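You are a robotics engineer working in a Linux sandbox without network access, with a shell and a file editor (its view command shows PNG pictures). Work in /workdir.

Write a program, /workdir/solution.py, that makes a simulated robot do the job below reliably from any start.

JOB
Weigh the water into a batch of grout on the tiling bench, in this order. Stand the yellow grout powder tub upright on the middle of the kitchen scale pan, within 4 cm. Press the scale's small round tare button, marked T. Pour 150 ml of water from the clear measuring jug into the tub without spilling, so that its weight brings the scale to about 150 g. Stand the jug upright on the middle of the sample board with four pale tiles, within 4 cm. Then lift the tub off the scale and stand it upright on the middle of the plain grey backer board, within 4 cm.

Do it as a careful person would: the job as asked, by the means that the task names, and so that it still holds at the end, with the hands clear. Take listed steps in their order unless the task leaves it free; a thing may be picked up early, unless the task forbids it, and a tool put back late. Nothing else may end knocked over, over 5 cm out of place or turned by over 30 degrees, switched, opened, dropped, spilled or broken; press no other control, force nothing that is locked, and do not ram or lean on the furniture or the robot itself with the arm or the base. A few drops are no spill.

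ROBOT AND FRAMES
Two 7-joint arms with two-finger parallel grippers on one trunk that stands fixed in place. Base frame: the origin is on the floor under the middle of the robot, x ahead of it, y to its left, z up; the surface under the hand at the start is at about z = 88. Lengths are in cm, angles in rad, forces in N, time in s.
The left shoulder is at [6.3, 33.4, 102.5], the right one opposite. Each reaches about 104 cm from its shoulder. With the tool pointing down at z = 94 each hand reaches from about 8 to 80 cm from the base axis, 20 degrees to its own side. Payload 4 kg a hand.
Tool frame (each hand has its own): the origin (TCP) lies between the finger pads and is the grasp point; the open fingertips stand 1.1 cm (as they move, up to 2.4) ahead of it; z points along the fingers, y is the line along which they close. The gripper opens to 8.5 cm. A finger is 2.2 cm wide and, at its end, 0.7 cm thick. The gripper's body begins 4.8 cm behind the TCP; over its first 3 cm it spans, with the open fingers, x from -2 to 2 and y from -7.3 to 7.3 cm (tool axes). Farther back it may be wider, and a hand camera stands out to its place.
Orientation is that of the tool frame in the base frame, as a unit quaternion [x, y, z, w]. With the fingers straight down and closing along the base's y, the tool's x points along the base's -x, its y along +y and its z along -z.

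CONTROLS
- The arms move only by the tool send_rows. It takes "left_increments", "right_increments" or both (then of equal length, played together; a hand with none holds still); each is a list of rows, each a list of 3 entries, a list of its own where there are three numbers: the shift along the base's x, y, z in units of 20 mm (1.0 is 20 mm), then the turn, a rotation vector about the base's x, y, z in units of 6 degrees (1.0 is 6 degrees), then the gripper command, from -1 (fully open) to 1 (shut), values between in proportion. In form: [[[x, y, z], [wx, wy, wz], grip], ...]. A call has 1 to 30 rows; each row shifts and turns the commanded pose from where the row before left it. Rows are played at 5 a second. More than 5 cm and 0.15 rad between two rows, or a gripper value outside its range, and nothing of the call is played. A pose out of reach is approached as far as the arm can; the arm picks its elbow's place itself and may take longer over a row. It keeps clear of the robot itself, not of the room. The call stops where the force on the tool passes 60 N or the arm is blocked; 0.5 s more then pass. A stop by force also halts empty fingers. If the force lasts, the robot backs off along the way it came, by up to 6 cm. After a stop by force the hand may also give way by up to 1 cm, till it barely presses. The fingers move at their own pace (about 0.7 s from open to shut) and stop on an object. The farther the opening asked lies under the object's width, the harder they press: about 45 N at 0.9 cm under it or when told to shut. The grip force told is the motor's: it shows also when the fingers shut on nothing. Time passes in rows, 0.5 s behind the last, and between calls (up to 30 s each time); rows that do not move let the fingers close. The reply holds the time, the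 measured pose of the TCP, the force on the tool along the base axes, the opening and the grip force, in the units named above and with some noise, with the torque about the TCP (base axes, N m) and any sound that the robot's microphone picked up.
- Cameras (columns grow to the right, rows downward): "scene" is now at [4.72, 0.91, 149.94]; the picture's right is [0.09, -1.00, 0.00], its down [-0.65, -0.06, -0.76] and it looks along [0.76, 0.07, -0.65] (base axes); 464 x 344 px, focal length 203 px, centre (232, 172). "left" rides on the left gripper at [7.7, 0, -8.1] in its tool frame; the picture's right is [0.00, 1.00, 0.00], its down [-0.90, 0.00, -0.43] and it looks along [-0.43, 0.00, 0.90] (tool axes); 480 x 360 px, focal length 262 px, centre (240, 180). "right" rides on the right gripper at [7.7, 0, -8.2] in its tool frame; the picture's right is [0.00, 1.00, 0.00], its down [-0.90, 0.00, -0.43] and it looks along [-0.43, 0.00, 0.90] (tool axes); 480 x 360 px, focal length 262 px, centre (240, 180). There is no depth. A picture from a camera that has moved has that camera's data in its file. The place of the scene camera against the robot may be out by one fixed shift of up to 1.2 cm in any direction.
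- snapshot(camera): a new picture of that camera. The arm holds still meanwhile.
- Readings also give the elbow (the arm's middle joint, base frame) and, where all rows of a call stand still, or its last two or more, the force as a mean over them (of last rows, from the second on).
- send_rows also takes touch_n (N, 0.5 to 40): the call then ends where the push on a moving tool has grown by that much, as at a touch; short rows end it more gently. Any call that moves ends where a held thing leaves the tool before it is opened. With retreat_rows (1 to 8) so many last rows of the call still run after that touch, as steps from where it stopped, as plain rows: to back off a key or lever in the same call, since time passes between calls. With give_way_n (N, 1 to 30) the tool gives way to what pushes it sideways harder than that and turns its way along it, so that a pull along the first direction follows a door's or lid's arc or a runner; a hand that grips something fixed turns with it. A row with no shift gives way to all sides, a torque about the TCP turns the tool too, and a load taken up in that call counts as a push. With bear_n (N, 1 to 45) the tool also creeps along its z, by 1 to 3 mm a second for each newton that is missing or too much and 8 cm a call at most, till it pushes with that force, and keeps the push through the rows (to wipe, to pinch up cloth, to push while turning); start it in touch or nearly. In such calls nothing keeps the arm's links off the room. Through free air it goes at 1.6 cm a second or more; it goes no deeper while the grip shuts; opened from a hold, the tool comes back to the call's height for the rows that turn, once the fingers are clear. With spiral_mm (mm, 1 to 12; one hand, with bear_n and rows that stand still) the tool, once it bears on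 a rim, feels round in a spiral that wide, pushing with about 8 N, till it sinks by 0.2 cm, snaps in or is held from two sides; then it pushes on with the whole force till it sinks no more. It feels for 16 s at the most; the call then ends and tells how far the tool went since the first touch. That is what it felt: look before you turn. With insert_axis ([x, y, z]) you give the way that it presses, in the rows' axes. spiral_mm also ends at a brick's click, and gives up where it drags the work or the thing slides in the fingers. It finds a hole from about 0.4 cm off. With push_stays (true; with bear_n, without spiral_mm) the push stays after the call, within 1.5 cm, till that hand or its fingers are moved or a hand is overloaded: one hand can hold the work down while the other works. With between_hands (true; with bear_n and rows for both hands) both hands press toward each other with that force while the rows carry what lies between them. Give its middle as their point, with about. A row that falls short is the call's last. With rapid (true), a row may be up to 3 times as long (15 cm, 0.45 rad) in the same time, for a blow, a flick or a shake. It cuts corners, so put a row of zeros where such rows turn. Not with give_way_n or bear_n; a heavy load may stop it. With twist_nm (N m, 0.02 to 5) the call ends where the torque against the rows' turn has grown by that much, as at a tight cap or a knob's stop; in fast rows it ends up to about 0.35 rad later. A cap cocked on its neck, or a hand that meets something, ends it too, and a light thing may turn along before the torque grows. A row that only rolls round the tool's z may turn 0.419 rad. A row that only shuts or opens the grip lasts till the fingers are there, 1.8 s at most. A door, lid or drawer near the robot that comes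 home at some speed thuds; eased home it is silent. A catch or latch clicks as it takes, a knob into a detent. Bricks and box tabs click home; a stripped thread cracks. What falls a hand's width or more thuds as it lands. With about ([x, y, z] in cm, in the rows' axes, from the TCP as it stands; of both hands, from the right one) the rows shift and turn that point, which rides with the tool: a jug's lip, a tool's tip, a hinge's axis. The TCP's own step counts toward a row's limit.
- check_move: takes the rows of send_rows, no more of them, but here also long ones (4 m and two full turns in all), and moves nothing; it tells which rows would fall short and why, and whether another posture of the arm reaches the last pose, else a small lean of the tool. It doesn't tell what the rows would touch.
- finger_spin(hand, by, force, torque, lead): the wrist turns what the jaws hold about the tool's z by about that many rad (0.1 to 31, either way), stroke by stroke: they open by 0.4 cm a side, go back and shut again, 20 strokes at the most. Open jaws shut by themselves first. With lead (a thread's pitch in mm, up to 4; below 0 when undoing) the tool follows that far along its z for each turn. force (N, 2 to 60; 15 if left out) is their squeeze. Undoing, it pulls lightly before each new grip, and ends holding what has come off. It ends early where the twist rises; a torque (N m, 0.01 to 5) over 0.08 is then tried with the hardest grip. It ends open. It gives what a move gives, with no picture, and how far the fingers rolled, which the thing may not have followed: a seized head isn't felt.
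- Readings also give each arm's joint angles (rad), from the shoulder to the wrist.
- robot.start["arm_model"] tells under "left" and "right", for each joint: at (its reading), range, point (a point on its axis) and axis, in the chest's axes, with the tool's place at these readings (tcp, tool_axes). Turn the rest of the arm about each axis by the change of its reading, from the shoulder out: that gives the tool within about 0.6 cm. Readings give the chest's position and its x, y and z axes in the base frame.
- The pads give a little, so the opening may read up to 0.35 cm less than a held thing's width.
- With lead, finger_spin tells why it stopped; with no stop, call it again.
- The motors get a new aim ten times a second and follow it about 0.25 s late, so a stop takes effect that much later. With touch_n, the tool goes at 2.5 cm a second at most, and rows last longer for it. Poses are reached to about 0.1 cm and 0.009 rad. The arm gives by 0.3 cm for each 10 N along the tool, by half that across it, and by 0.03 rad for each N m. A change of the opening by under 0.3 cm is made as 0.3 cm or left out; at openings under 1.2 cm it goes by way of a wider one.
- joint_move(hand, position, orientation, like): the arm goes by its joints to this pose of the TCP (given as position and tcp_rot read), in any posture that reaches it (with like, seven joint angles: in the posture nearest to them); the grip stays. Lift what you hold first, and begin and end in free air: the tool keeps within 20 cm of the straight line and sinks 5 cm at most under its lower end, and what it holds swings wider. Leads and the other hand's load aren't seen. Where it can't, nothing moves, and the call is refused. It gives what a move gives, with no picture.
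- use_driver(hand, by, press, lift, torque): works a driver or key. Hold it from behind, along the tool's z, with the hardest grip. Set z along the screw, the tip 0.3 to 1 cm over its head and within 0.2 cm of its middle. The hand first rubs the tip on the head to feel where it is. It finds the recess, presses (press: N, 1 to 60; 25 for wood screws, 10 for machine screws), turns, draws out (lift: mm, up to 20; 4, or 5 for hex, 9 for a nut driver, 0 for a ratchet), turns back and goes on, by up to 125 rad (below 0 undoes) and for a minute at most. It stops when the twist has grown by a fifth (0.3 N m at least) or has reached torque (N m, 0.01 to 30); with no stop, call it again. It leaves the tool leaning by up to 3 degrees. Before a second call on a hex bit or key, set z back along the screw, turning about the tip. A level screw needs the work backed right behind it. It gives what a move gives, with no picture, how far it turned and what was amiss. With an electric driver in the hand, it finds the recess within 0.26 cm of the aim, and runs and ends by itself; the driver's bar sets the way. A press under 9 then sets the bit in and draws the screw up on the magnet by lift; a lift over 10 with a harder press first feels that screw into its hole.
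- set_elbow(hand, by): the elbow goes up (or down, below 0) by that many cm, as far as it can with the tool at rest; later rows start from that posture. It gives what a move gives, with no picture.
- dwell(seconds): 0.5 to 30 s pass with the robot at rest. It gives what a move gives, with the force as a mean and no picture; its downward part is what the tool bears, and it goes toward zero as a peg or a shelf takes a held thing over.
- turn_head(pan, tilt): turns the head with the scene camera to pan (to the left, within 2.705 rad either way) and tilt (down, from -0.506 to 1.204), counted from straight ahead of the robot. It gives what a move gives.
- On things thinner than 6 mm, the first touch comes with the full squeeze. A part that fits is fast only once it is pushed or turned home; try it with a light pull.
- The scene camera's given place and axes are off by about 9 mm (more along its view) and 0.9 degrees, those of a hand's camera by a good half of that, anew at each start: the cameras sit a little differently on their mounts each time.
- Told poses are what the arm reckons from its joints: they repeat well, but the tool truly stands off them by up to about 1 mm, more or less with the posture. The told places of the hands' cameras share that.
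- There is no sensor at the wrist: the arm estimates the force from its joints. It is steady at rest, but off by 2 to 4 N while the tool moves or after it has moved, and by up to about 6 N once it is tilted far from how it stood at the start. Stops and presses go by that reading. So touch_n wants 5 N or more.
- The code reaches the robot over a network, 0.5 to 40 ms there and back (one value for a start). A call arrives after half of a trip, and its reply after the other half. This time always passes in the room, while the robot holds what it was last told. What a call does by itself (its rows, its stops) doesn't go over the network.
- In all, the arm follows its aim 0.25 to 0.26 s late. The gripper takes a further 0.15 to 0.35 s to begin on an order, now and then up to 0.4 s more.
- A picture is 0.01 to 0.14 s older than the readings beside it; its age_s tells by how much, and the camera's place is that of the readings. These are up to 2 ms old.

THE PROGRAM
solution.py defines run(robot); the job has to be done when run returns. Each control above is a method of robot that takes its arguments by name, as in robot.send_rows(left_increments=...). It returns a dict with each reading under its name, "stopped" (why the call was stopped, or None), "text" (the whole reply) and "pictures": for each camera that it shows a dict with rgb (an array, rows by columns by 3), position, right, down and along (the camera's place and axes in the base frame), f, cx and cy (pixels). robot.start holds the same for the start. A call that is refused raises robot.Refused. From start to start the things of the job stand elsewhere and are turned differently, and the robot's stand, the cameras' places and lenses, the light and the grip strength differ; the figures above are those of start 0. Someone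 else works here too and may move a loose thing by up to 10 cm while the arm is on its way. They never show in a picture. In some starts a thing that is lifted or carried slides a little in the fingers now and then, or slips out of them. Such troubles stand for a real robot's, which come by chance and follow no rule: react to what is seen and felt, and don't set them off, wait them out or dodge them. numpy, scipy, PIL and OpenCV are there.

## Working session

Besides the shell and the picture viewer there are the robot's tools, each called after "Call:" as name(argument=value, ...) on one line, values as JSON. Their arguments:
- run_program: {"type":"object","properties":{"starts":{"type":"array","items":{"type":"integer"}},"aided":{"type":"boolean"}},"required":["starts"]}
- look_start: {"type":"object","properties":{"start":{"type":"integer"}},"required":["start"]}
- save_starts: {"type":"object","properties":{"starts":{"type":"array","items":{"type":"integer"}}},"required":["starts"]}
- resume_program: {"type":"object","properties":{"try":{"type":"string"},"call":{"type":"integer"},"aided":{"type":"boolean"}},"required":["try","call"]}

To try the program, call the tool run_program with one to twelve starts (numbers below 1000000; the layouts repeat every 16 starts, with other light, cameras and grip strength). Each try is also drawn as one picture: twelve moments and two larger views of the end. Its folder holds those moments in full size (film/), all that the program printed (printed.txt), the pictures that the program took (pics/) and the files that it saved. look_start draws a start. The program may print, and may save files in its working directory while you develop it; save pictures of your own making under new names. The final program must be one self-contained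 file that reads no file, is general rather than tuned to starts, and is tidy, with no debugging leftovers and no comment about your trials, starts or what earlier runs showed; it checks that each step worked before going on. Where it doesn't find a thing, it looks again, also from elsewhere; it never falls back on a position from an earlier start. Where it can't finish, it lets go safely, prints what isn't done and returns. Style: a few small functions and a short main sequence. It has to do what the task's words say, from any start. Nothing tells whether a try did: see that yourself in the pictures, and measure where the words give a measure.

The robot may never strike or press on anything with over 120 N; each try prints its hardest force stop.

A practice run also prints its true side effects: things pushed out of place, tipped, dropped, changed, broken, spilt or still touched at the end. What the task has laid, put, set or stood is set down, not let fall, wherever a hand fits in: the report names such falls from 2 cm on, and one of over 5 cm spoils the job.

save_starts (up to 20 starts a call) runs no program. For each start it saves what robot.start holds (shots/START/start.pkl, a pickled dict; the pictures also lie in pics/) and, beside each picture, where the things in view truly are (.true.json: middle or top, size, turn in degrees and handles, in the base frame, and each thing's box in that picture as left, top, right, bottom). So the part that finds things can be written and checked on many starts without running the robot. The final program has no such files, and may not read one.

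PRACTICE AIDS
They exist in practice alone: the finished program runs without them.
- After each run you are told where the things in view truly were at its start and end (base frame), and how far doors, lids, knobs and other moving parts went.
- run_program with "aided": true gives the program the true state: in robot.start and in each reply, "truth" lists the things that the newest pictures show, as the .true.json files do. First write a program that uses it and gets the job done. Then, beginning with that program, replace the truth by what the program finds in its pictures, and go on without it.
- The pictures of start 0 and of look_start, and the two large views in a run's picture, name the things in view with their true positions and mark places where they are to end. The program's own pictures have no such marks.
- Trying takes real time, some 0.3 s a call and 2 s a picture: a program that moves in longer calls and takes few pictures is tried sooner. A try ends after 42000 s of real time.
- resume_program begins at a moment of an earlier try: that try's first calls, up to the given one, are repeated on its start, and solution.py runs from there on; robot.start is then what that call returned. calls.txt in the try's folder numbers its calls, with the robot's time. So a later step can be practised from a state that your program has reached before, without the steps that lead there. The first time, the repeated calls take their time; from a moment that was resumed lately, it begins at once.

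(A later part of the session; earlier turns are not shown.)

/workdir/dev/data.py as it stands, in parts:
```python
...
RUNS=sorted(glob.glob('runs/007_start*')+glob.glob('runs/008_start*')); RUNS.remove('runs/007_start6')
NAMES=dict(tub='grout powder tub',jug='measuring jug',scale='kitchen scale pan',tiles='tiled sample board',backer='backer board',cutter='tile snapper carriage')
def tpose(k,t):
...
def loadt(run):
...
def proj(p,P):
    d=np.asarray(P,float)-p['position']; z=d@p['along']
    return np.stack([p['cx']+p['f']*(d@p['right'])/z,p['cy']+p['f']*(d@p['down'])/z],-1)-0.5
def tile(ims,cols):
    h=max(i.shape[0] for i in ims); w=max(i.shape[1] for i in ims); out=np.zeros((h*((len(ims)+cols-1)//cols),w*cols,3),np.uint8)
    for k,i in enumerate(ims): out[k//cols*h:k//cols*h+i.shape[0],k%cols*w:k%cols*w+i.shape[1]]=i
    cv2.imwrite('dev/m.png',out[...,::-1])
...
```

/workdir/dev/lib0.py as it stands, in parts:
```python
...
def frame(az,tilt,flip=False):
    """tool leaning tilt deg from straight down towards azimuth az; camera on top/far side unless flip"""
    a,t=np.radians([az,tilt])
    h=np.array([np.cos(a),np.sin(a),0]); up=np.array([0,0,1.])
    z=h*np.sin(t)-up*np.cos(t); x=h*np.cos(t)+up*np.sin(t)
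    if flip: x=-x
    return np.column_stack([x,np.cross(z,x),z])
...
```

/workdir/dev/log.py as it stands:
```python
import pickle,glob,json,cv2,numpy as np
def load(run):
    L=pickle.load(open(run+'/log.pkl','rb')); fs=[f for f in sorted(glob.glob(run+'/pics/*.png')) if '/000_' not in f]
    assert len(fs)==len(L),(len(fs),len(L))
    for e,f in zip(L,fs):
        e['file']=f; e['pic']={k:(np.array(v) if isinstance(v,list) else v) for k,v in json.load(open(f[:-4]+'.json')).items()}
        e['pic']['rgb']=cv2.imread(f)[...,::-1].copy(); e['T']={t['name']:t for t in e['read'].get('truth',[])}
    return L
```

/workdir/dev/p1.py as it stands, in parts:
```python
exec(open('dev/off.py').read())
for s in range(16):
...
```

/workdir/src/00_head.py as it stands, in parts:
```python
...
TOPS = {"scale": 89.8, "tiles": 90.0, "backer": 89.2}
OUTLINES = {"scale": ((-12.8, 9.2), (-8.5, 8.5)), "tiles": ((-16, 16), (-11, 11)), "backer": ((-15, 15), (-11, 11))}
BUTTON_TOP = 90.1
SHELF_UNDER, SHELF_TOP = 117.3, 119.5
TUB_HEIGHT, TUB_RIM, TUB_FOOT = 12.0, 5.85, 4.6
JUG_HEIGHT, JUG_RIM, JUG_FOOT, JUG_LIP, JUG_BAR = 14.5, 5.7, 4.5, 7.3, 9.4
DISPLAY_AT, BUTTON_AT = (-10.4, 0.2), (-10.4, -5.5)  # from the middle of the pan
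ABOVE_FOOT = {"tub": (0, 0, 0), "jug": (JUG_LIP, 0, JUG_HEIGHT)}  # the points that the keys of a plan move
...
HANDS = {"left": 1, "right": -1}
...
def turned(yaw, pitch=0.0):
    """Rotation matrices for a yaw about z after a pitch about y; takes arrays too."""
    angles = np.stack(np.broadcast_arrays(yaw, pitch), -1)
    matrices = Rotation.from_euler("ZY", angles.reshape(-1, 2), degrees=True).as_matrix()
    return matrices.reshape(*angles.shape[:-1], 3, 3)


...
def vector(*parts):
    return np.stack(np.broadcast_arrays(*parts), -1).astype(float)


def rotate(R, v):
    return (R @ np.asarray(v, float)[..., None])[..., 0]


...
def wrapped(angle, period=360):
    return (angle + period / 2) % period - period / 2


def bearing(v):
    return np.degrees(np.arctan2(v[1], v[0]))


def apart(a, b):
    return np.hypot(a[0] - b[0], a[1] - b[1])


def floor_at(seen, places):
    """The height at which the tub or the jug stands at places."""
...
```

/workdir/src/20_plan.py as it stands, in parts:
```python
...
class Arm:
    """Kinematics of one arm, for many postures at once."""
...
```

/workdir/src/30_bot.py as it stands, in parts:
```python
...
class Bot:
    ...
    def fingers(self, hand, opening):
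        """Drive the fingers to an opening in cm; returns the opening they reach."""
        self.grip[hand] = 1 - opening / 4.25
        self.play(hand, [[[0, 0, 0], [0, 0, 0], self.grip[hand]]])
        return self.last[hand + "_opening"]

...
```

View /workdir/dev/m.png

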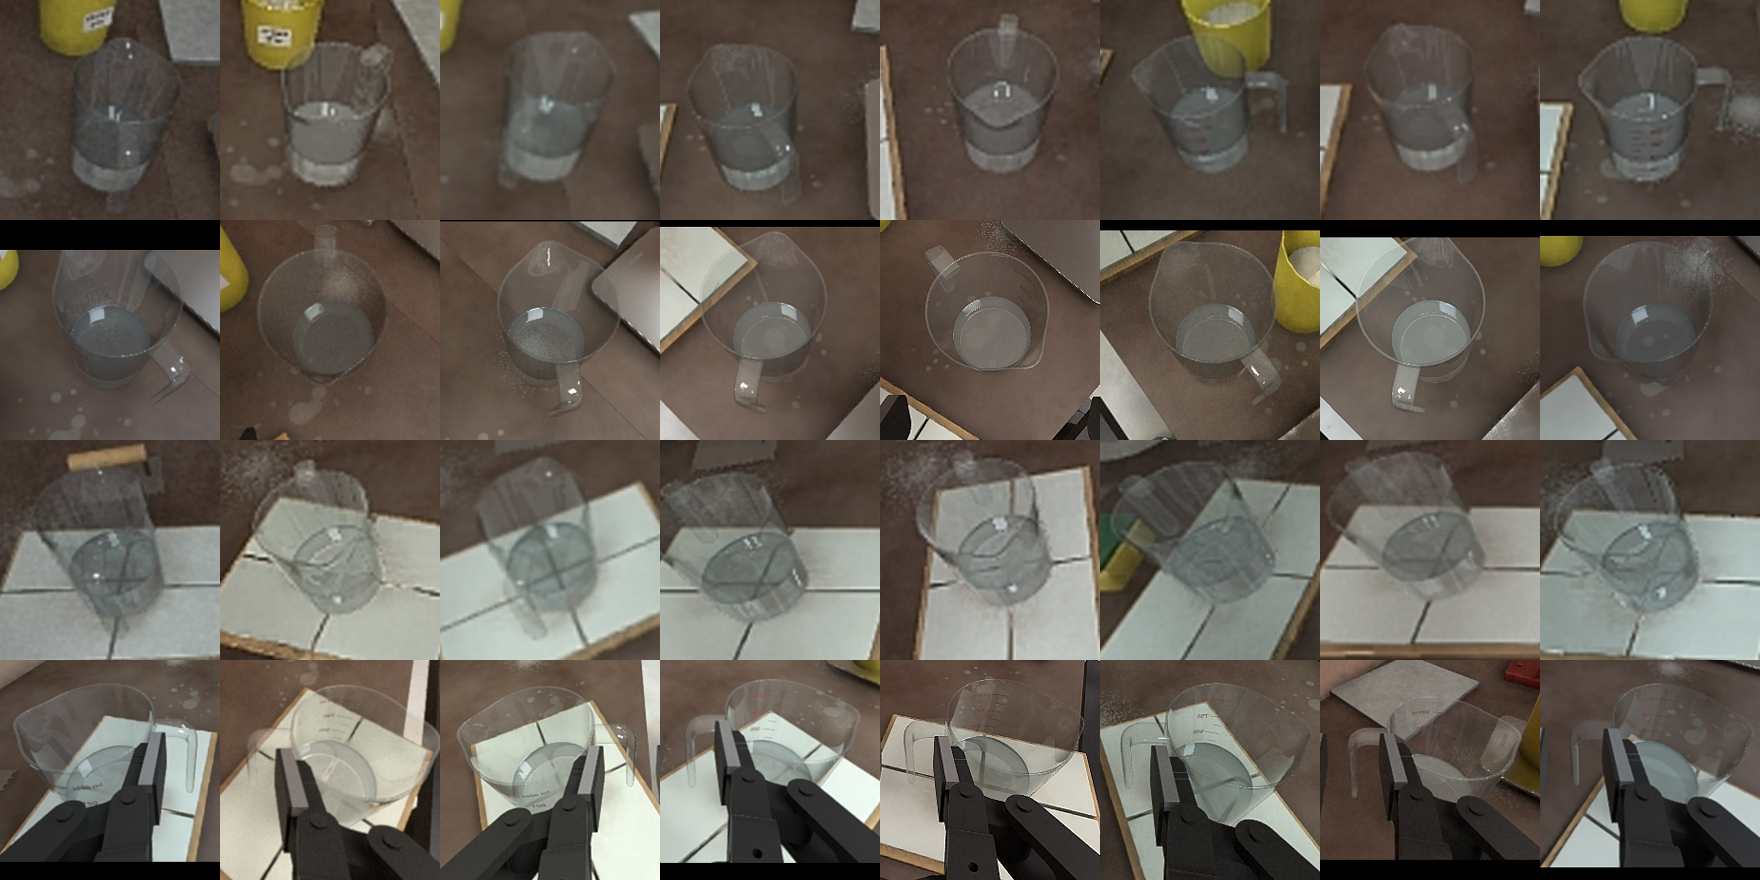

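```bash
cd /workdir && cat > src/10_vision.py <<'E'
# ---------------------------------------------------------------- seeing
# A model is a list of (kind of edge, weight, polyline) in a thing's own axes, for an eye at given places.
# "line" is any edge or streak; the other kinds are colours, which lie to the left of their polyline.

def stroke(*corners, parts=8):
    corners = np.stack(np.broadcast_arrays(*corners)).astype(float)
    points = [np.linspace(a, b, parts, endpoint=False) for a, b in zip(corners, corners[1:])]
    return np.moveaxis(np.concatenate([*points, corners[-1:]]), 0, -2)


def oblong(xs, ys, z, parts=8):
    return stroke(*[(xs[i], ys[j], z) for i, j in ((0, 0), (1, 0), (1, 1), (0, 1), (0, 0))], parts=parts)


def arc(radius, first, last, z, parts=24):
    angle = np.radians(np.linspace(first, last, parts + 1, axis=-1))
    return vector(radius * np.cos(angle), radius * np.sin(angle), z)


def cup_outline(eye, foot, rim, height):
    """The outline of a tapered cup: the far part of its rim, the near part of its foot and its two sides."""
    toward = bearing(eye.T)
    half = np.degrees(np.arccos(np.minimum((foot + (rim - foot) * eye[:, 2] / height) / np.hypot(*eye.T[:2]), 1)))
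    top, bottom = arc(rim, toward + half, toward + 360 - half, height), arc(foot, toward - half, toward + half, 0, 8)
    open_view = (half > 0)[:, None]
    sides = [(bottom[:, -1], top[:, 0]), (top[:, -1], bottom[:, 0])]
    return top, bottom, *(stroke(a, np.where(open_view, b, a)) for a, b in sides)


def tub_model(eye):
    return [("yellow", 1, line) for line in cup_outline(eye, TUB_FOOT, TUB_RIM, TUB_HEIGHT)]


def jug_body(eye):
    outline = cup_outline(eye, JUG_FOOT, JUG_RIM, JUG_HEIGHT)
    return [("line", 1, line) for line in (arc(JUG_RIM, 0, 360, JUG_HEIGHT), *outline[1:])]


HANDLE = np.array([[-5.8, 0, 13], [-6.8, 0, 13], [-7.8, 0, 13], [-8.6, 0, 12.7], [-9.2, 0, 12.1], [-9.4, 0, 11.2],
                   *([-9.4, 0, z] for z in (10, 8.5, 7, 5.8, 4.6, 3.4))])
SPOUT = np.array([[5.4, -3.1, 14.5], [6.9, -0.9, 14.5], [7.3, 0, 14.5], [6.9, 0.9, 14.5], [5.4, 3.1, 14.5]])


def jug_model(eye):
    along = np.gradient(HANDLE, axis=0)
    along /= np.linalg.norm(along, axis=1, keepdims=True)
    thick = np.cross(along, [0, 1, 0])
    across = np.cross(eye[:, None] - HANDLE, along)
    edge = 0.55 * np.tanh((across * thick).sum(-1, keepdims=True)) * thick + 1.1 * np.tanh(across[..., 1:2]) * [0, 1, 0]
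    rim = np.vstack([arc(JUG_RIM, 42, 318, JUG_HEIGHT, 30), SPOUT, arc(JUG_RIM, 42, 42, JUG_HEIGHT, 0)])
    return [("line", 1, rim), *jug_body(eye)[1:], ("line", 1.5, HANDLE + edge), ("line", 1.5, HANDLE - edge)]


def scale_model(eye):
    (x, y), z = DISPLAY_AT, TOPS["scale"]
    return [("green", 5, oblong((x - 1.3, x + 1.3), (y - 3.15, y + 3.15), z, 4)),
            ("line", 5, arc(0.92, 0, 360, BUTTON_TOP, 10) + [*BUTTON_AT, 0]), ("line", 1, oblong(*OUTLINES["scale"], z))]


def tiles_model(eye):
    z = TOPS["tiles"]
    return [("pale", 1, oblong((-15.1, 15.1), (-10.1, 10.1), z)),
            ("line", 1, stroke((-14, 0, z), (14, 0, z))), ("line", 1, stroke((0, -9, z), (0, 9, z)))]


def backer_model(eye):
    z = TOPS["backer"]
    return [("pale", 1, oblong(*OUTLINES["backer"], z)),
            ("no line", 0.5, stroke((-12, 0, z), (12, 0, z))), ("no line", 0.5, stroke((0, -8, z), (0, 8, z)))]


def cutter_model(eye):
    return [("red", 1, stroke((9.3, 0, 89.5), (-9.3, 0, 89), (-9.3, -22, 88.5)))]


def shelf_model(eye):
    return [("blue", 1, stroke((17.5, -4, 135), (17.5, -4, SHELF_TOP), (2.5, -4, SHELF_TOP), (2.5, -30, SHELF_TOP)))]


class View:
    """A picture with its camera, and the edges in it."""

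    def __init__(self, picture):
        self.eye = np.array(picture["position"], float)
        self.axes = np.array([picture[axis] for axis in ("right", "down", "along")], float)
        self.f, self.centre = picture["f"], picture["cx"] - 0.5 + 1j * (picture["cy"] - 0.5)
        self.rgb = np.asarray(picture["rgb"], np.float32)
        r, g, b = np.log(np.moveaxis(self.rgb, -1, 0) + 12)
        self.tones = {"yellow": (np.minimum(r, g) - b) / 0.45, "pale": b / 0.35, "green": (g - np.maximum(r, b)) / 0.06,
                      "red": (r - g) / 0.5, "blue": (b - r) / 0.35, "line": (r + g + 2 * b) / 4}
        self.clear, self.fields = np.ones(r.shape, np.float32), {}

    def pixels(self, points):
        """Where points lie in the picture, as complex numbers, and how far ahead."""
        x, y, depth = np.moveaxis((points - self.eye) @ self.axes.T, -1, 0)
        return self.centre + self.f * (x + 1j * y) / np.maximum(depth, 0.1), depth

    def sample(self, image, pixels):
        return cv2.remap(image, pixels.real.astype(np.float32), pixels.imag.astype(np.float32), cv2.INTER_LINEAR)

    def hide(self, points):
        """Leave out the part of the picture that a convex body covers."""
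        pixels, depth = self.pixels(points)
        if depth.min() > 1:
            cv2.fillConvexPoly(self.clear, cv2.convexHull(vector(pixels.real, pixels.imag).astype(np.int32)), 0)

    def edges(self, kind, blur):
        """The edges' strength and direction as complex numbers; for lines the angle is doubled."""
        blur = 1.5 ** max(0, round(np.log(blur) / np.log(1.5)))
        if (kind, blur) not in self.fields:
            tone = cv2.GaussianBlur(self.tones[kind], (0, 0), 0.9 if kind == "line" else blur)
            slope = np.gradient(tone, axis=1) + 1j * np.gradient(tone, axis=0)
            if kind == "line":
                slope = slope ** 2 / (abs(slope) ** 2 + (1.5 * np.median(abs(slope))) ** 2)
                slope = cv2.GaussianBlur(slope.real, (0, 0), blur) + 1j * cv2.GaussianBlur(slope.imag, (0, 0), blur)
            slope = slope * (1 + 0.7 * blur if kind == "line" else 2.5 * blur)
            slope /= np.sqrt(1 + abs(slope) ** 2)
            self.fields[kind, blur] = np.dstack([slope.real, slope.imag]).astype(np.float32)
        return self.fields[kind, blur]

    def match(self, model, p, R, slack):
        """How well a model fits at many poses, give or take slack cm, and what share of it is in sight."""
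        fit = sight = total = 1e-6
        for kind, weight, line in model(rotate(np.swapaxes(R, 1, 2), self.eye - p)):
            pixels, depth = self.pixels(p[:, None] + line @ np.swapaxes(R, 1, 2))
            middle, step = (pixels[:, 1:] + pixels[:, :-1]) / 2, np.diff(pixels)
            length = weight * np.minimum(abs(step) * abs(depth[:, 1:]) / self.f, np.linalg.norm(np.diff(line, axis=-2), axis=-1))
            shown = length * self.sample(self.clear, middle)
            field = self.edges(kind.split()[-1], 0.6 * slack * self.f / max(8, np.median(depth)))
            left = -1j * step / (abs(step) + 1e-9)
            value = (self.sample(field, middle) @ [1, 1j] * left.conj() ** (2 if "line" in kind else 1)).real
            fit = fit + (shown * (0.6 - 2 * abs(value) if kind == "no line" else value)).sum(1)
            sight, total = sight + shown.sum(1), total + length.sum(1)
        return fit / sight, sight / total


def lattice(*axes):
    return np.stack(np.meshgrid(*axes, indexing="ij"), -1).reshape(-1, len(axes)).astype(float)


def climb(rate, start, steps, slack):
    """Refine parameters on ever finer grids; rate(parameters, slack) rates many at once."""
    for part in (0.5, 0.5, 0.25, 0.25, 0.12, 0.06):
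        trials = start + part * lattice(*[(-step, 0, step) if step else (0,) for step in steps])
        rates = rate(trials, max(0.15, part * slack))
        start = trials[np.argmax(rates)]
    return start, rates.max()


# For each thing: its model, the yaws to try, the step of the search in cm and the least fit that counts.
LOOKS = {"tub": (tub_model, [0], 2, 0.5), "scale": (scale_model, range(-40, 41, 10), 1, 0.4),
         "tiles": (tiles_model, range(0, 180, 10), 2.5, 0.5), "backer": (backer_model, range(0, 180, 10), 2.5, 0.45),
         "jug": (jug_model, range(0, 360, 12), 1, 0.25),
         "cutter": (cutter_model, [0], 2.5, 0.5), "shelf": (shelf_model, [0], 2.5, 0.5)}


def locate(view, name, seen):
    """The pose (x, y, yaw) at which a thing fits the picture best, near where it was if that is known."""
    model, yaws, step, least = LOOKS[name]
    old = seen.get(name)

    def match(poses, slack, model=model):
        z = floor_at(seen, poses) if name in ABOVE_FOOT else 0
        return view.match(model, vector(*poses.T[:2], z), turned(poses[:, 2]), slack)

    def rate(poses, slack, model=model):
        fit, sight = match(poses, slack, model)
        return fit * np.sqrt(sight) - (0 if old is None else 0.004 * apart(poses.T, old))

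    if old is None:
        xs, ys = np.arange(28, 96, step), np.arange(-62, 62, step)
    else:
        xs, ys = (middle + np.arange(-12, 12.1, step) for middle in old[:2])
    if name == "jug":
        rates = rate(lattice(xs, ys, [0]), step, jug_body).reshape(1, len(xs), len(ys))
    else:
        rates = np.array([rate(lattice(xs, ys, [yaw]), step).reshape(len(xs), len(ys)) for yaw in yaws])
    best = rates.max(0).astype(np.float32)
    peaks = np.where(best == cv2.dilate(best, np.ones((3, 3))), best, -1)
    starts = [] if old is None else [old]
    for i, j in zip(*np.unravel_index(np.argsort(-peaks, None)[:5], peaks.shape)):
        trials = lattice(xs[i] + np.array([-0.4, 0, 0.4]) * step, ys[j] + np.array([-0.4, 0, 0.4]) * step, yaws)
        starts.append(trials[np.argmax(rate(trials, 0.6 * step))])
    pose, _ = max((climb(rate, start, (step, step, 10 * (len(yaws) > 1)), step) for start in starts), key=lambda each: each[1])
    fit, sight = match(pose[None], 0.2)
    return pose, fit[0], sight[0]


def hide_robot(view, bot, camera):
    """Leave the arms and the camera's own fingers out of a picture."""
    for hand in HANDS.keys() - {camera}:
        balls = bot.balls(hand)
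        discs = balls[:, None, :3] + balls[:, None, 3:] * (arc(1.05, 0, 360, 0, 12) @ view.axes)
        for disc in (*discs, *np.concatenate([discs[:6], discs[1:7]], 1), np.vstack([discs[6], discs[12]])):
            view.hide(disc)
    if camera in HANDS:
        (p, R), half = bot.pose(camera), bot.last[camera + "_opening"] / 2
        tip = 2.6 - 1.3 * (half / 4.25) ** 3
        for side in (1, -1):
            finger = lattice((-1.3, 1.4), (half - 0.25, half + 1.7), (tip - 5, tip))
            link = np.vstack([lattice((-1.4, 2), (half - 0.2, half + 2.6), [tip - 4.6]), lattice((-1.4, 2), (0.5, 7.5), [-7.5])])
            for part in (finger, link):
                view.hide(p + (part * [1, side, 1]) @ R.T)


def hide_tub(view, foot):
    view.hide(foot + np.vstack([arc(TUB_FOOT + 0.4, 0, 360, 0), arc(TUB_RIM + 0.5, 0, 360, TUB_HEIGHT + 0.3)]))


E
cat > dev/v0.py <<'E'
exec(open('dev/off.py').read()); exec(open('dev/data.py').read())
class Rec(Bot):
    def __init__(s,e):
        if e['run'] not in ARMS:
            st=pickle.load(open(f"shots/{int(e['run'].split('start')[1])%16}/start.pkl",'rb')); ARMS[e['run']]={h:Arm(st,h) for h in HANDS}
        s.arms=ARMS[e['run']]; s.last=e['read']; s.held=e.get('held')
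ARMS={}
def mkview(e,tub=False):
    v=View(e['pic']); hide_robot(v,Rec(e),e['cam'])
    if tub and 'grout powder tub' in e['T']: hide_tub(v,np.array(e['T']['grout powder tub']['centre'])-[0,0,6])
    return v
def draw(v,name,pose,seen,im=None,s=2,col=(0,255,0)):
    if im is None:
        im=cv2.resize(np.clip(v.rgb*(0.55+0.65*v.clear[...,None]),0,255).astype(np.uint8),None,fx=s,fy=s,interpolation=cv2.INTER_CUBIC)
    p=vector(pose[0],pose[1],floor_at(seen,pose) if name in ABOVE_FOOT else 0)[None]; R=turned(np.array([pose[2]]))
    for kind,w,line in LOOKS[name][0](rotate(np.swapaxes(R,1,2),v.eye-p)):
        px,d=v.pixels(p[:,None]+line@np.swapaxes(R,1,2))
        for q in px[0][d[0]>1]: cv2.circle(im,(int((q.real+.5)*s),int((q.imag+.5)*s)),1,col,-1)
    return im
def err(name,pose,t):
    d=pose-t; d[2]=wrapped(d[2],180 if name in('tiles','backer') else 360); return d
E
cat > dev/v1.py <<'E'
exec(open('dev/v0.py').read())
ims=[]
for run in RUNS:
    L=loadt(run); e=L[1]; v=mkview(e); seen={}; out=[]; t0=time.time(); im=None
    for name in LOOKS:
        pose,fit,sight=locate(v,name,seen); seen[name]=pose; d=err(name,pose,e['true'][name])
        out.append(f"{name[:3]} {d[0]:4.1f} {d[1]:4.1f} {d[2]:3.0f} f{fit:.2f}".replace('0.','.')); im=draw(v,name,pose,seen,im)
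        if name=='tub': hide_tub(v,vector(*pose[:2],88))
    print(run[5:].replace('start',''),'|'.join(out),f'{time.time()-t0:.0f}s'); ims.append(im[60:560])
tile(ims[7:11],2)
E
python dev/v1.py
```

```text
007_0 tub  3.9 -1.8   0 f.58|sca  1.9 -2.6  -1 f.70|til  2.3 -.3  -0 f.74|bac  2.7 -3.4   0 f.54|jug  2.0 -1.3 -137 f.43|cut  .5 -3.9   0 f.73|she  9.4 -4.0   0 f.75 1s
007_1 tub -2.2 -1.4   0 f.65|sca -1.3 -1.3   1 f.69|til -1.8 -1.4  -0 f.75|bac -1.7 -1.7   0 f.78|jug -1.2 -1.0   1 f.39|cut -2.1 -2.2   0 f.71|she  .3 -.4   0 f.78 1s
007_2 tub -1.5  1.6   0 f.62|sca -.3  2.0  -1 f.69|til  .5  2.0  -1 f.75|bac -35.4 88.8 -75 f.61|jug -.1  1.6  -2 f.48|cut -1.5  1.5   0 f.72|she -1.5  2.8   0 f.80 1s
007_4 tub -2.8 -.1   0 f.64|sca -1.3  .4   0 f.70|til -.6  .3  -1 f.78|bac -2.9  .4  -1 f.80|jug -.9  .4  -1 f.52|cut -2.8  .1   0 f.74|she -2.2  1.5   0 f.80 1s
007_5 tub -.6  1.8   0 f.60|sca -.1  1.2   2 f.75|til -1.0  1.4   1 f.85|bac -.4  1.5   0 f.80|jug -.7  .9   5 f.44|cut -.8  .9   0 f.68|she  1.2  2.4   0 f.82 1s
007_7 tub -.2  .6   0 f.58|sca -.9  .0   1 f.72|til -1.4  .1   0 f.75|bac -.6  .1   1 f.70|jug -1.1  .2  15 f.40|cut -1.5 -.6   0 f.70|she  .8  1.3   0 f.78 1s
007_8 tub -5.2 -.9   0 f.65|sca -6.9 43.7   1 f.41|til -1.5  .3  -2 f.81|bac -4.8  1.2   0 f.68|jug -2.1  .4   1 f.44|cut -4.4  1.0   0 f.70|she -6.4  2.5   0 f.77 1s
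008_10 tub -2.0 -.7   0 f.60|sca -1.9 -.4   0 f.70|til -1.2 -.3  -0 f.83|bac -3.0 -.3  -0 f.70|jug -1.6 -.9  15 f.39|cut -3.1 -.6   0 f.68|she -2.2  .2   0 f.77 1s
008_101 tub -1.7  .6   0 f.61|sca -.5  .9   1 f.71|til -.3 -.4   0 f.72|bac -1.4  1.1  -0 f.81|jug -.9  .7  65 f.45|cut -1.3  .5   0 f.73|she -2.2  2.4   0 f.78 1s
008_11 tub -.4  .3   0 f.64|sca  .3 -.2   0 f.70|til -.3  .1   1 f.82|bac  1.0 -.0   3 f.72|jug  .7 -.4  -1 f.47|cut -.5 -.6   0 f.69|she  1.8  1.0   0 f.76 1s
008_12 tub -3.3  2.3   0 f.64|sca -1.5  2.5   1 f.69|til -1.6  2.4   0 f.85|bac -3.3  3.3   0 f.70|jug -1.3  2.5   3 f.47|cut -2.5  2.6   0 f.70|she -3.5  4.5   0 f.76 1s
008_14 tub  2.0 -1.3   0 f.63|sca  1.2 -2.2   0 f.70|til  .5 -.8   0 f.73|bac  2.1 -2.3   0 f.69|jug  1.0 -1.2   1 f.49|cut  .7 -3.3   0 f.72|she  6.5 -2.6   0 f.77 1s
008_15 tub  .6  .9   0 f.56|sca  .7  1.3   0 f.68|til  1.2  .4  -0 f.75|bac -.2  1.3  -1 f.78|jug  .4  .8   2 f.48|cut -.6  1.1   0 f.71|she -1.5  2.7   0 f.76 1s
008_204 tub  1.9  .7   0 f.62|sca  .9  .5   1 f.72|til  1.4  1.5  -1 f.76|bac  .7  .8  -1 f.71|jug  1.4  1.0   3 f.50|cut -.3  .3   0 f.71|she  1.1  1.0   0 f.75 1s
008_29 tub -.4  .7   0 f.64|sca -.4  .6   1 f.64|til -.1  .9  -0 f.77|bac -.5  .6   1 f.81|jug -.5  .6 -13 f.42|cut -1.3  .1   0 f.73|she  .3  1.3   0 f.79 1s
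008_3 tub -1.6  .9   0 f.65|sca  .3  .4   1 f.69|til -.7  .2   0 f.80|bac -.3  1.0   2 f.82|jug -.1  .3   2 f.46|cut -.1 -.1   0 f.69|she  1.0  2.4   0 f.80 1s
008_318 tub -2.0  .2   0 f.65|sca  .4  .5   2 f.63|til -.0 -.7  -0 f.76|bac -1.5  1.1   1 f.72|jug -.2 -.0   1 f.56|cut  .0  .3   0 f.69|she -1.2  3.0   0 f.78 1s
008_6 tub  2.9  1.6   0 f.57|sca  2.7  .7   1 f.65|til  2.4  1.3   0 f.71|bac  3.6  .7   1 f.74|jug 29.1 25.0 -128 f.63|cut  1.9 -.1   0 f.72|she  6.5  .8   0 f.72 1s
008_9 tub  .9 -.8   0 f.61|sca  .5 -1.6   0 f.74|til -.1 -.7   0 f.77|bac  .8 -1.2   1 f.81|jug  .6 -1.1  -1 f.46|cut -.3 -2.1   0 f.69|she  3.4 -.6   0 f.81 1s
```

View /workdir/dev/m.png

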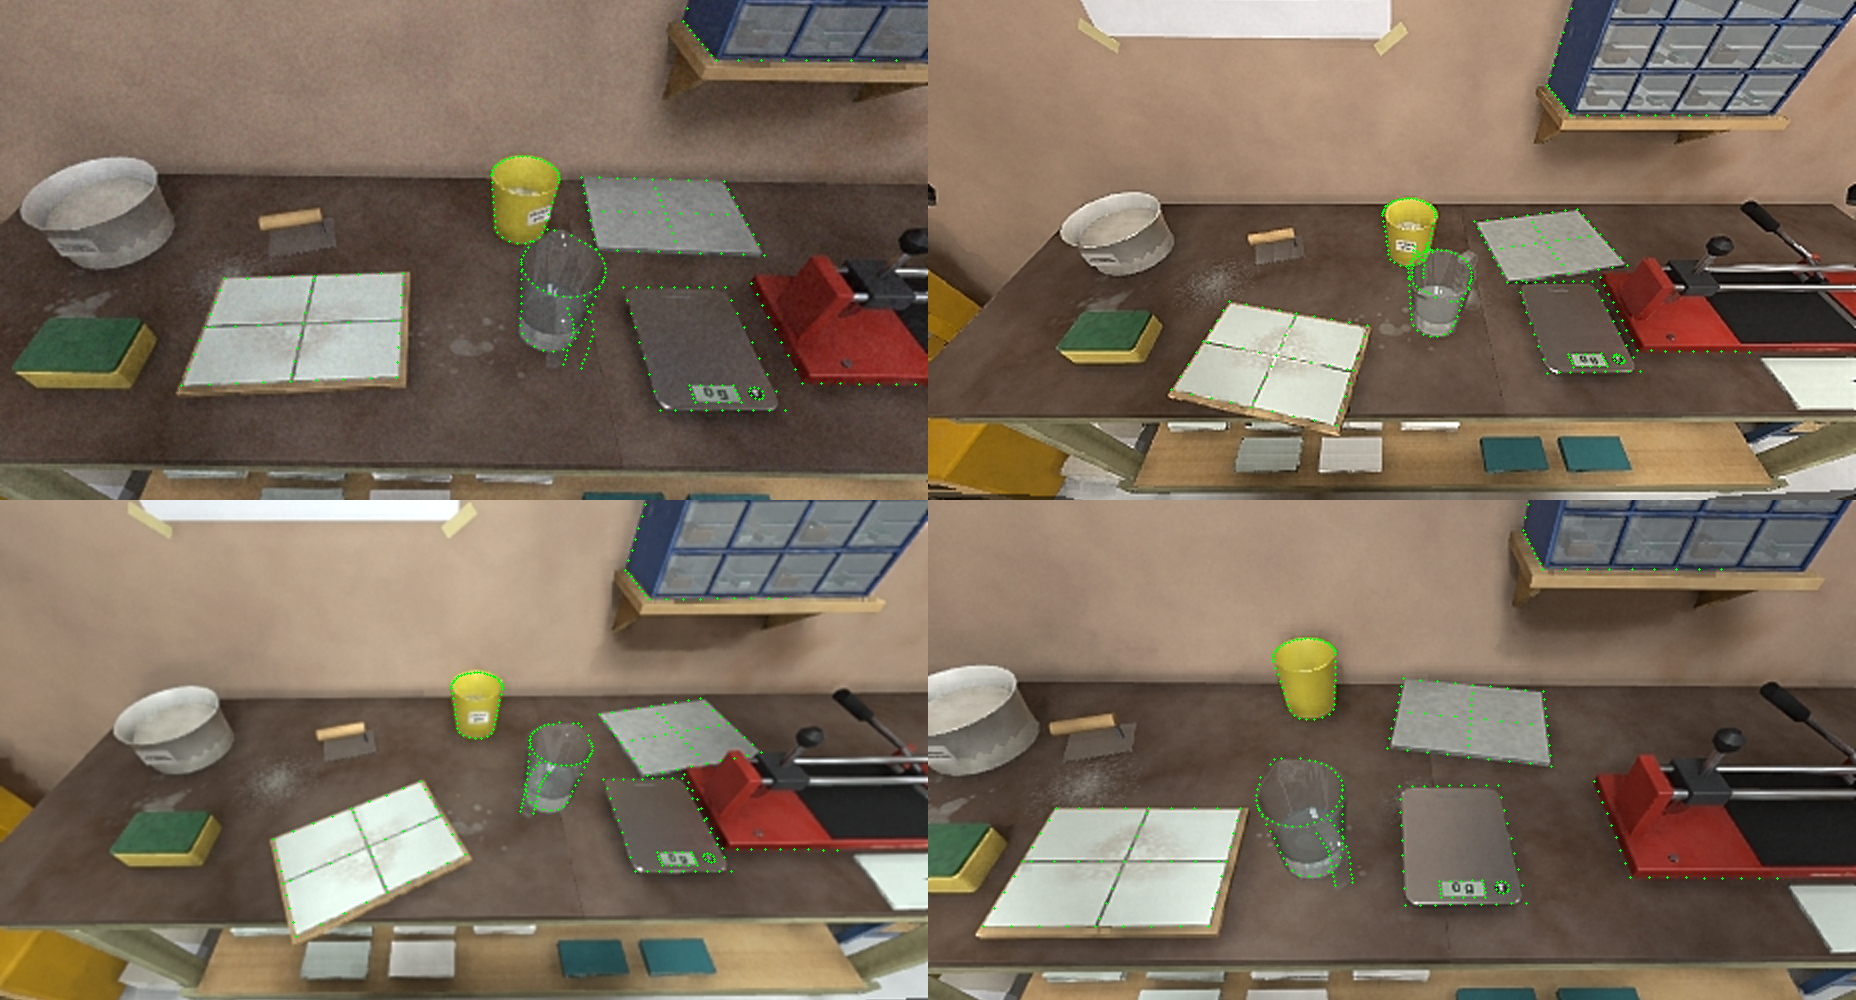

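```bash
cd /workdir && cat > dev/v2.py <<'E'
exec(open('dev/v0.py').read())
ims=[]
for run in RUNS[7:13]:
    L=loadt(run)
    picks=[L[2]]+[[e for e in L if e['cam']!='scene' and e['tag'].startswith(t)][k] for t,k in(('stand_tub/take_hold',1),('add_water/grip_jug/take_hold',1),('tare',0))]
    for e in picks:
        v=mkview(e); p,R=Rec(e).pose(e['cam']); half=e['read'][e['cam']+'_opening']/2
        # rectify on the plane x=1.1 (tool axes)
        s=40; Y,Z=np.meshgrid(half+np.arange(-1.5,2.5,1/s),np.arange(3.5,-3,-1/s))
        out=[]
        for side in(-1,1):
            px,_=v.pixels(p+vector(1.1,side*Y,Z)@R.T); im=np.clip(v.sample(v.rgb,px)*1.6,0,255).astype(np.uint8)
            for y in(0,0.7): im[::4,int((y+1.5)*s)]=(255,0,0)
            for z in(2.4,0,-1.35): im[int((3.5-z)*s),::4]=(0,255,0)
            out.append(im[:,::side])
        im=np.hstack(out).copy(); cv2.putText(im,f"{e['cam'][0]} {2*half:.1f}",(3,14),0,0.5,(255,255,0)); ims.append(im)
ims=[ims[r*4+c] for c in range(4) for r in range(6)]
tile(ims,6)
E
python dev/v2.py
```

```text
(no output)
```

View /workdir/dev/m.png

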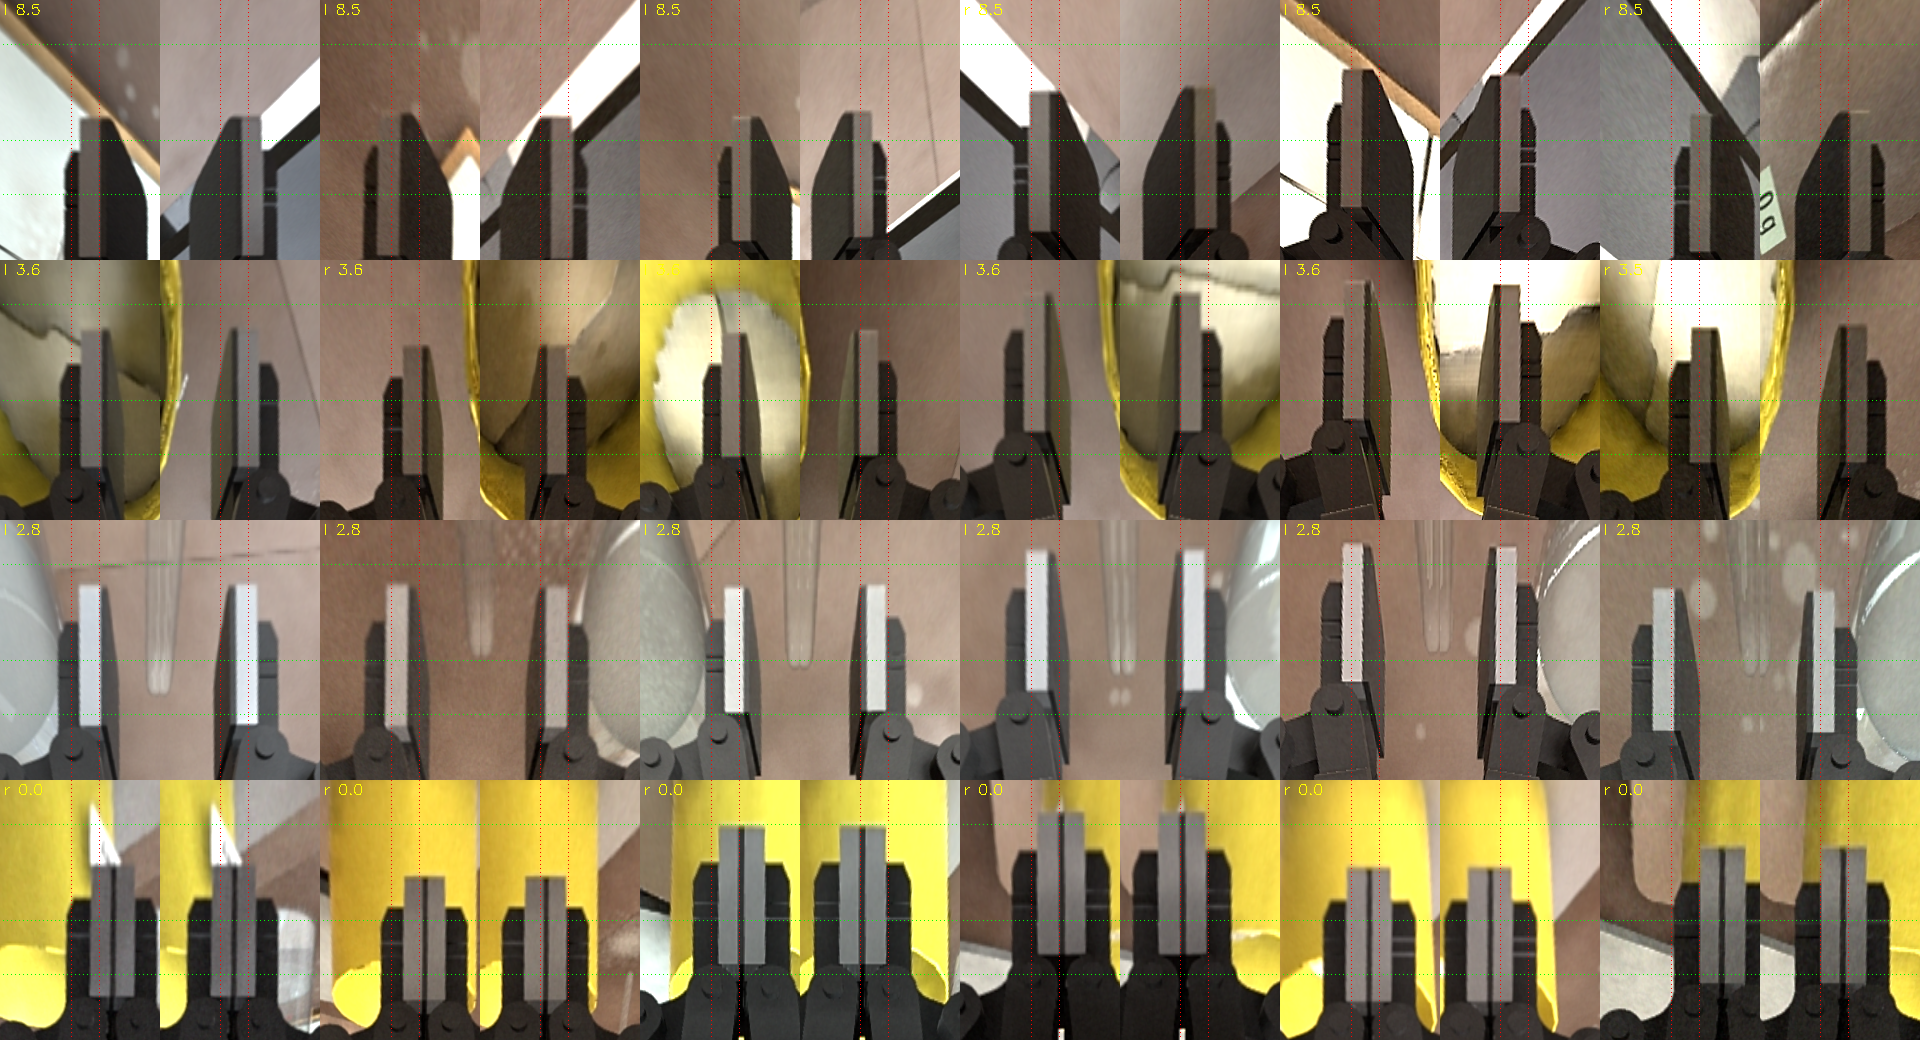

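```bash
cd /workdir && cat >> src/10_vision.py <<'E'
def open_fingers_model(eye):
    """The pale edges of the finger pads and the pads' inner faces, in the tool frame."""
    strip = stroke((1.1, 4.37, -2.3), (1.1, 4.37, 1.1), (1.1, 4.87, 1.1), (1.1, 4.87, -2.3), (1.1, 4.37, -2.3), parts=6)
    face = stroke((1.1, 4.27, 1.1), (-1.1, 4.27, 1.1), (-1.1, 4.27, -2.3), parts=6)
    return [("line", 1, line * [1, side, 1]) for line in (strip, face) for side in (1, -1)]


def mount_error(views):
    """How far a hand's camera sits off its told place, in the tool frame, from views with tool poses."""
    def rate(errors, slack):
        return sum(view.match(open_fingers_model, p - errors @ R.T, R[None], slack / 2)[0] for view, p, R in views)

    trials = lattice(*[np.arange(-1, 1.1, 0.2)] * 3)
    return climb(rate, trials[np.argmax(rate(trials, 0.3))], (0.2, 0.2, 0.2), 0.2)[0]


E
python - <<'E'
s=open('/workdir/src/10_vision.py').read().replace('max(0.15, part * slack)','max(0.12, part * slack)')
open('/workdir/src/10_vision.py','w').write(s)
E
cat > dev/v3.py <<'E'
exec(open('dev/v0.py').read())
M={}
for run in RUNS:
    L=loadt(run); out=[]
    for h in HANDS:
        st=pickle.load(open(f"shots/{int(run.split('start')[1])%16}/start.pkl",'rb'))
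        pic={k:v for k,v in json.load(open(f'{run}/pics/000_{h}.json')).items()}; pic['rgb']=cv2.imread(f'{run}/pics/000_{h}.png')[...,::-1]
        R=Rotation.from_quat(st[h+'_tcp_rot']).as_matrix(); p=np.array(st[h+'_position'])
        m=mount_error([(View(pic),p,R)]); M[run,h]=m
        es=[e for e in L if e['cam']==h and e['read'][h+'_opening']>8.4]
        out.append(f"{h[0]} {m} "+(str(mount_error([(View(es[0]['pic']),*Rec(es[0]).pose(h))])-m) if es else ''))
    print(run[5:],*out)
print(np.mean(list(M.values()),0),np.std(list(M.values()),0)); pickle.dump(M,open('dev/mount.pkl','wb'))
E
python dev/v3.py
```

```text
007_start0 l [0.15 0.4  0.35] [ 0.19 -0.02  0.07] r [-0.04  0.15  0.06] 
007_start1 l [ 0.19  0.49 -0.01] [ 0.01 -0.08  0.  ] r [-0.22  0.79  1.34] 
007_start2 l [-0.31  0.17 -0.15]  r [ 0.15 -0.17  0.06] [-0.14  0.15  0.01]
007_start4 l [0.25 0.21 0.31]  r [-0.34  0.03  0.79] [ 0.05  0.02 -0.13]
007_start5 l [ 0.39 -0.55  0.5 ] [0.19 0.06 0.05] r [0.01 0.36 0.76] 
007_start7 l [-0.13  0.1  -0.19] [ 0.1  -0.06  0.1 ] r [0.11 0.3  0.26] 
007_start8 l [-0.46 -0.16  0.37] [-0.06  0.09 -0.06] r [-0.2  -0.18  0.29] 
008_start10 l [-0.21 -0.15  0.66] [ 0.04 -0.13  0.03] r [ 0.19 -0.27  0.66] 
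008_start101 l [-0.38 -0.51  0.86] [0.   0.62 0.05] r [ 1.13 -0.93 -0.45] 
008_start11 l [ 0.47 -0.1  -0.42] [0.1  0.04 0.05] r [-0.22 -0.    0.24] 
008_start12 l [-0.19  0.11 -0.24]  r [-0.34 -0.08  0.08] [ 0.1   0.03 -0.01]
008_start14 l [-0.06  0.3  -0.41] [-0.04 -0.07 -0.12] r [0.01 0.25 1.06] 
008_start15 l [-0.41  0.41  0.95]  r [-0.08 -0.62  0.39] [-0.07  0.14  0.25]
008_start204 l [ 0.29 -1.1  -1.18]  r [-0.13 -0.35  0.39] [-0.17  0.34  0.01]
008_start29 l [-1.34 -1.34 -1.34] [1.34 1.14 1.74] r [-1.27 -0.9  -0.51] 
008_start3 l [-0.24 -0.27  0.06] [-0.02  0.14  0.07] r [-0.35 -0.21  0.89] 
008_start318 l [-0.64  0.02  0.96] [-0.04 -0.04 -0.08] r [-0.99  0.4  -1.04] 
008_start6 l [-0.35 -0.4   0.67]  r [-0.1   0.23  0.19] [-0.06  0.12  0.09]
008_start9 l [0.13 0.22 0.52] [-0.1   0.    0.01] r [-0.53  0.01  1.08] 
[-0.16 -0.09  0.23] [0.44 0.46 0.62]
```

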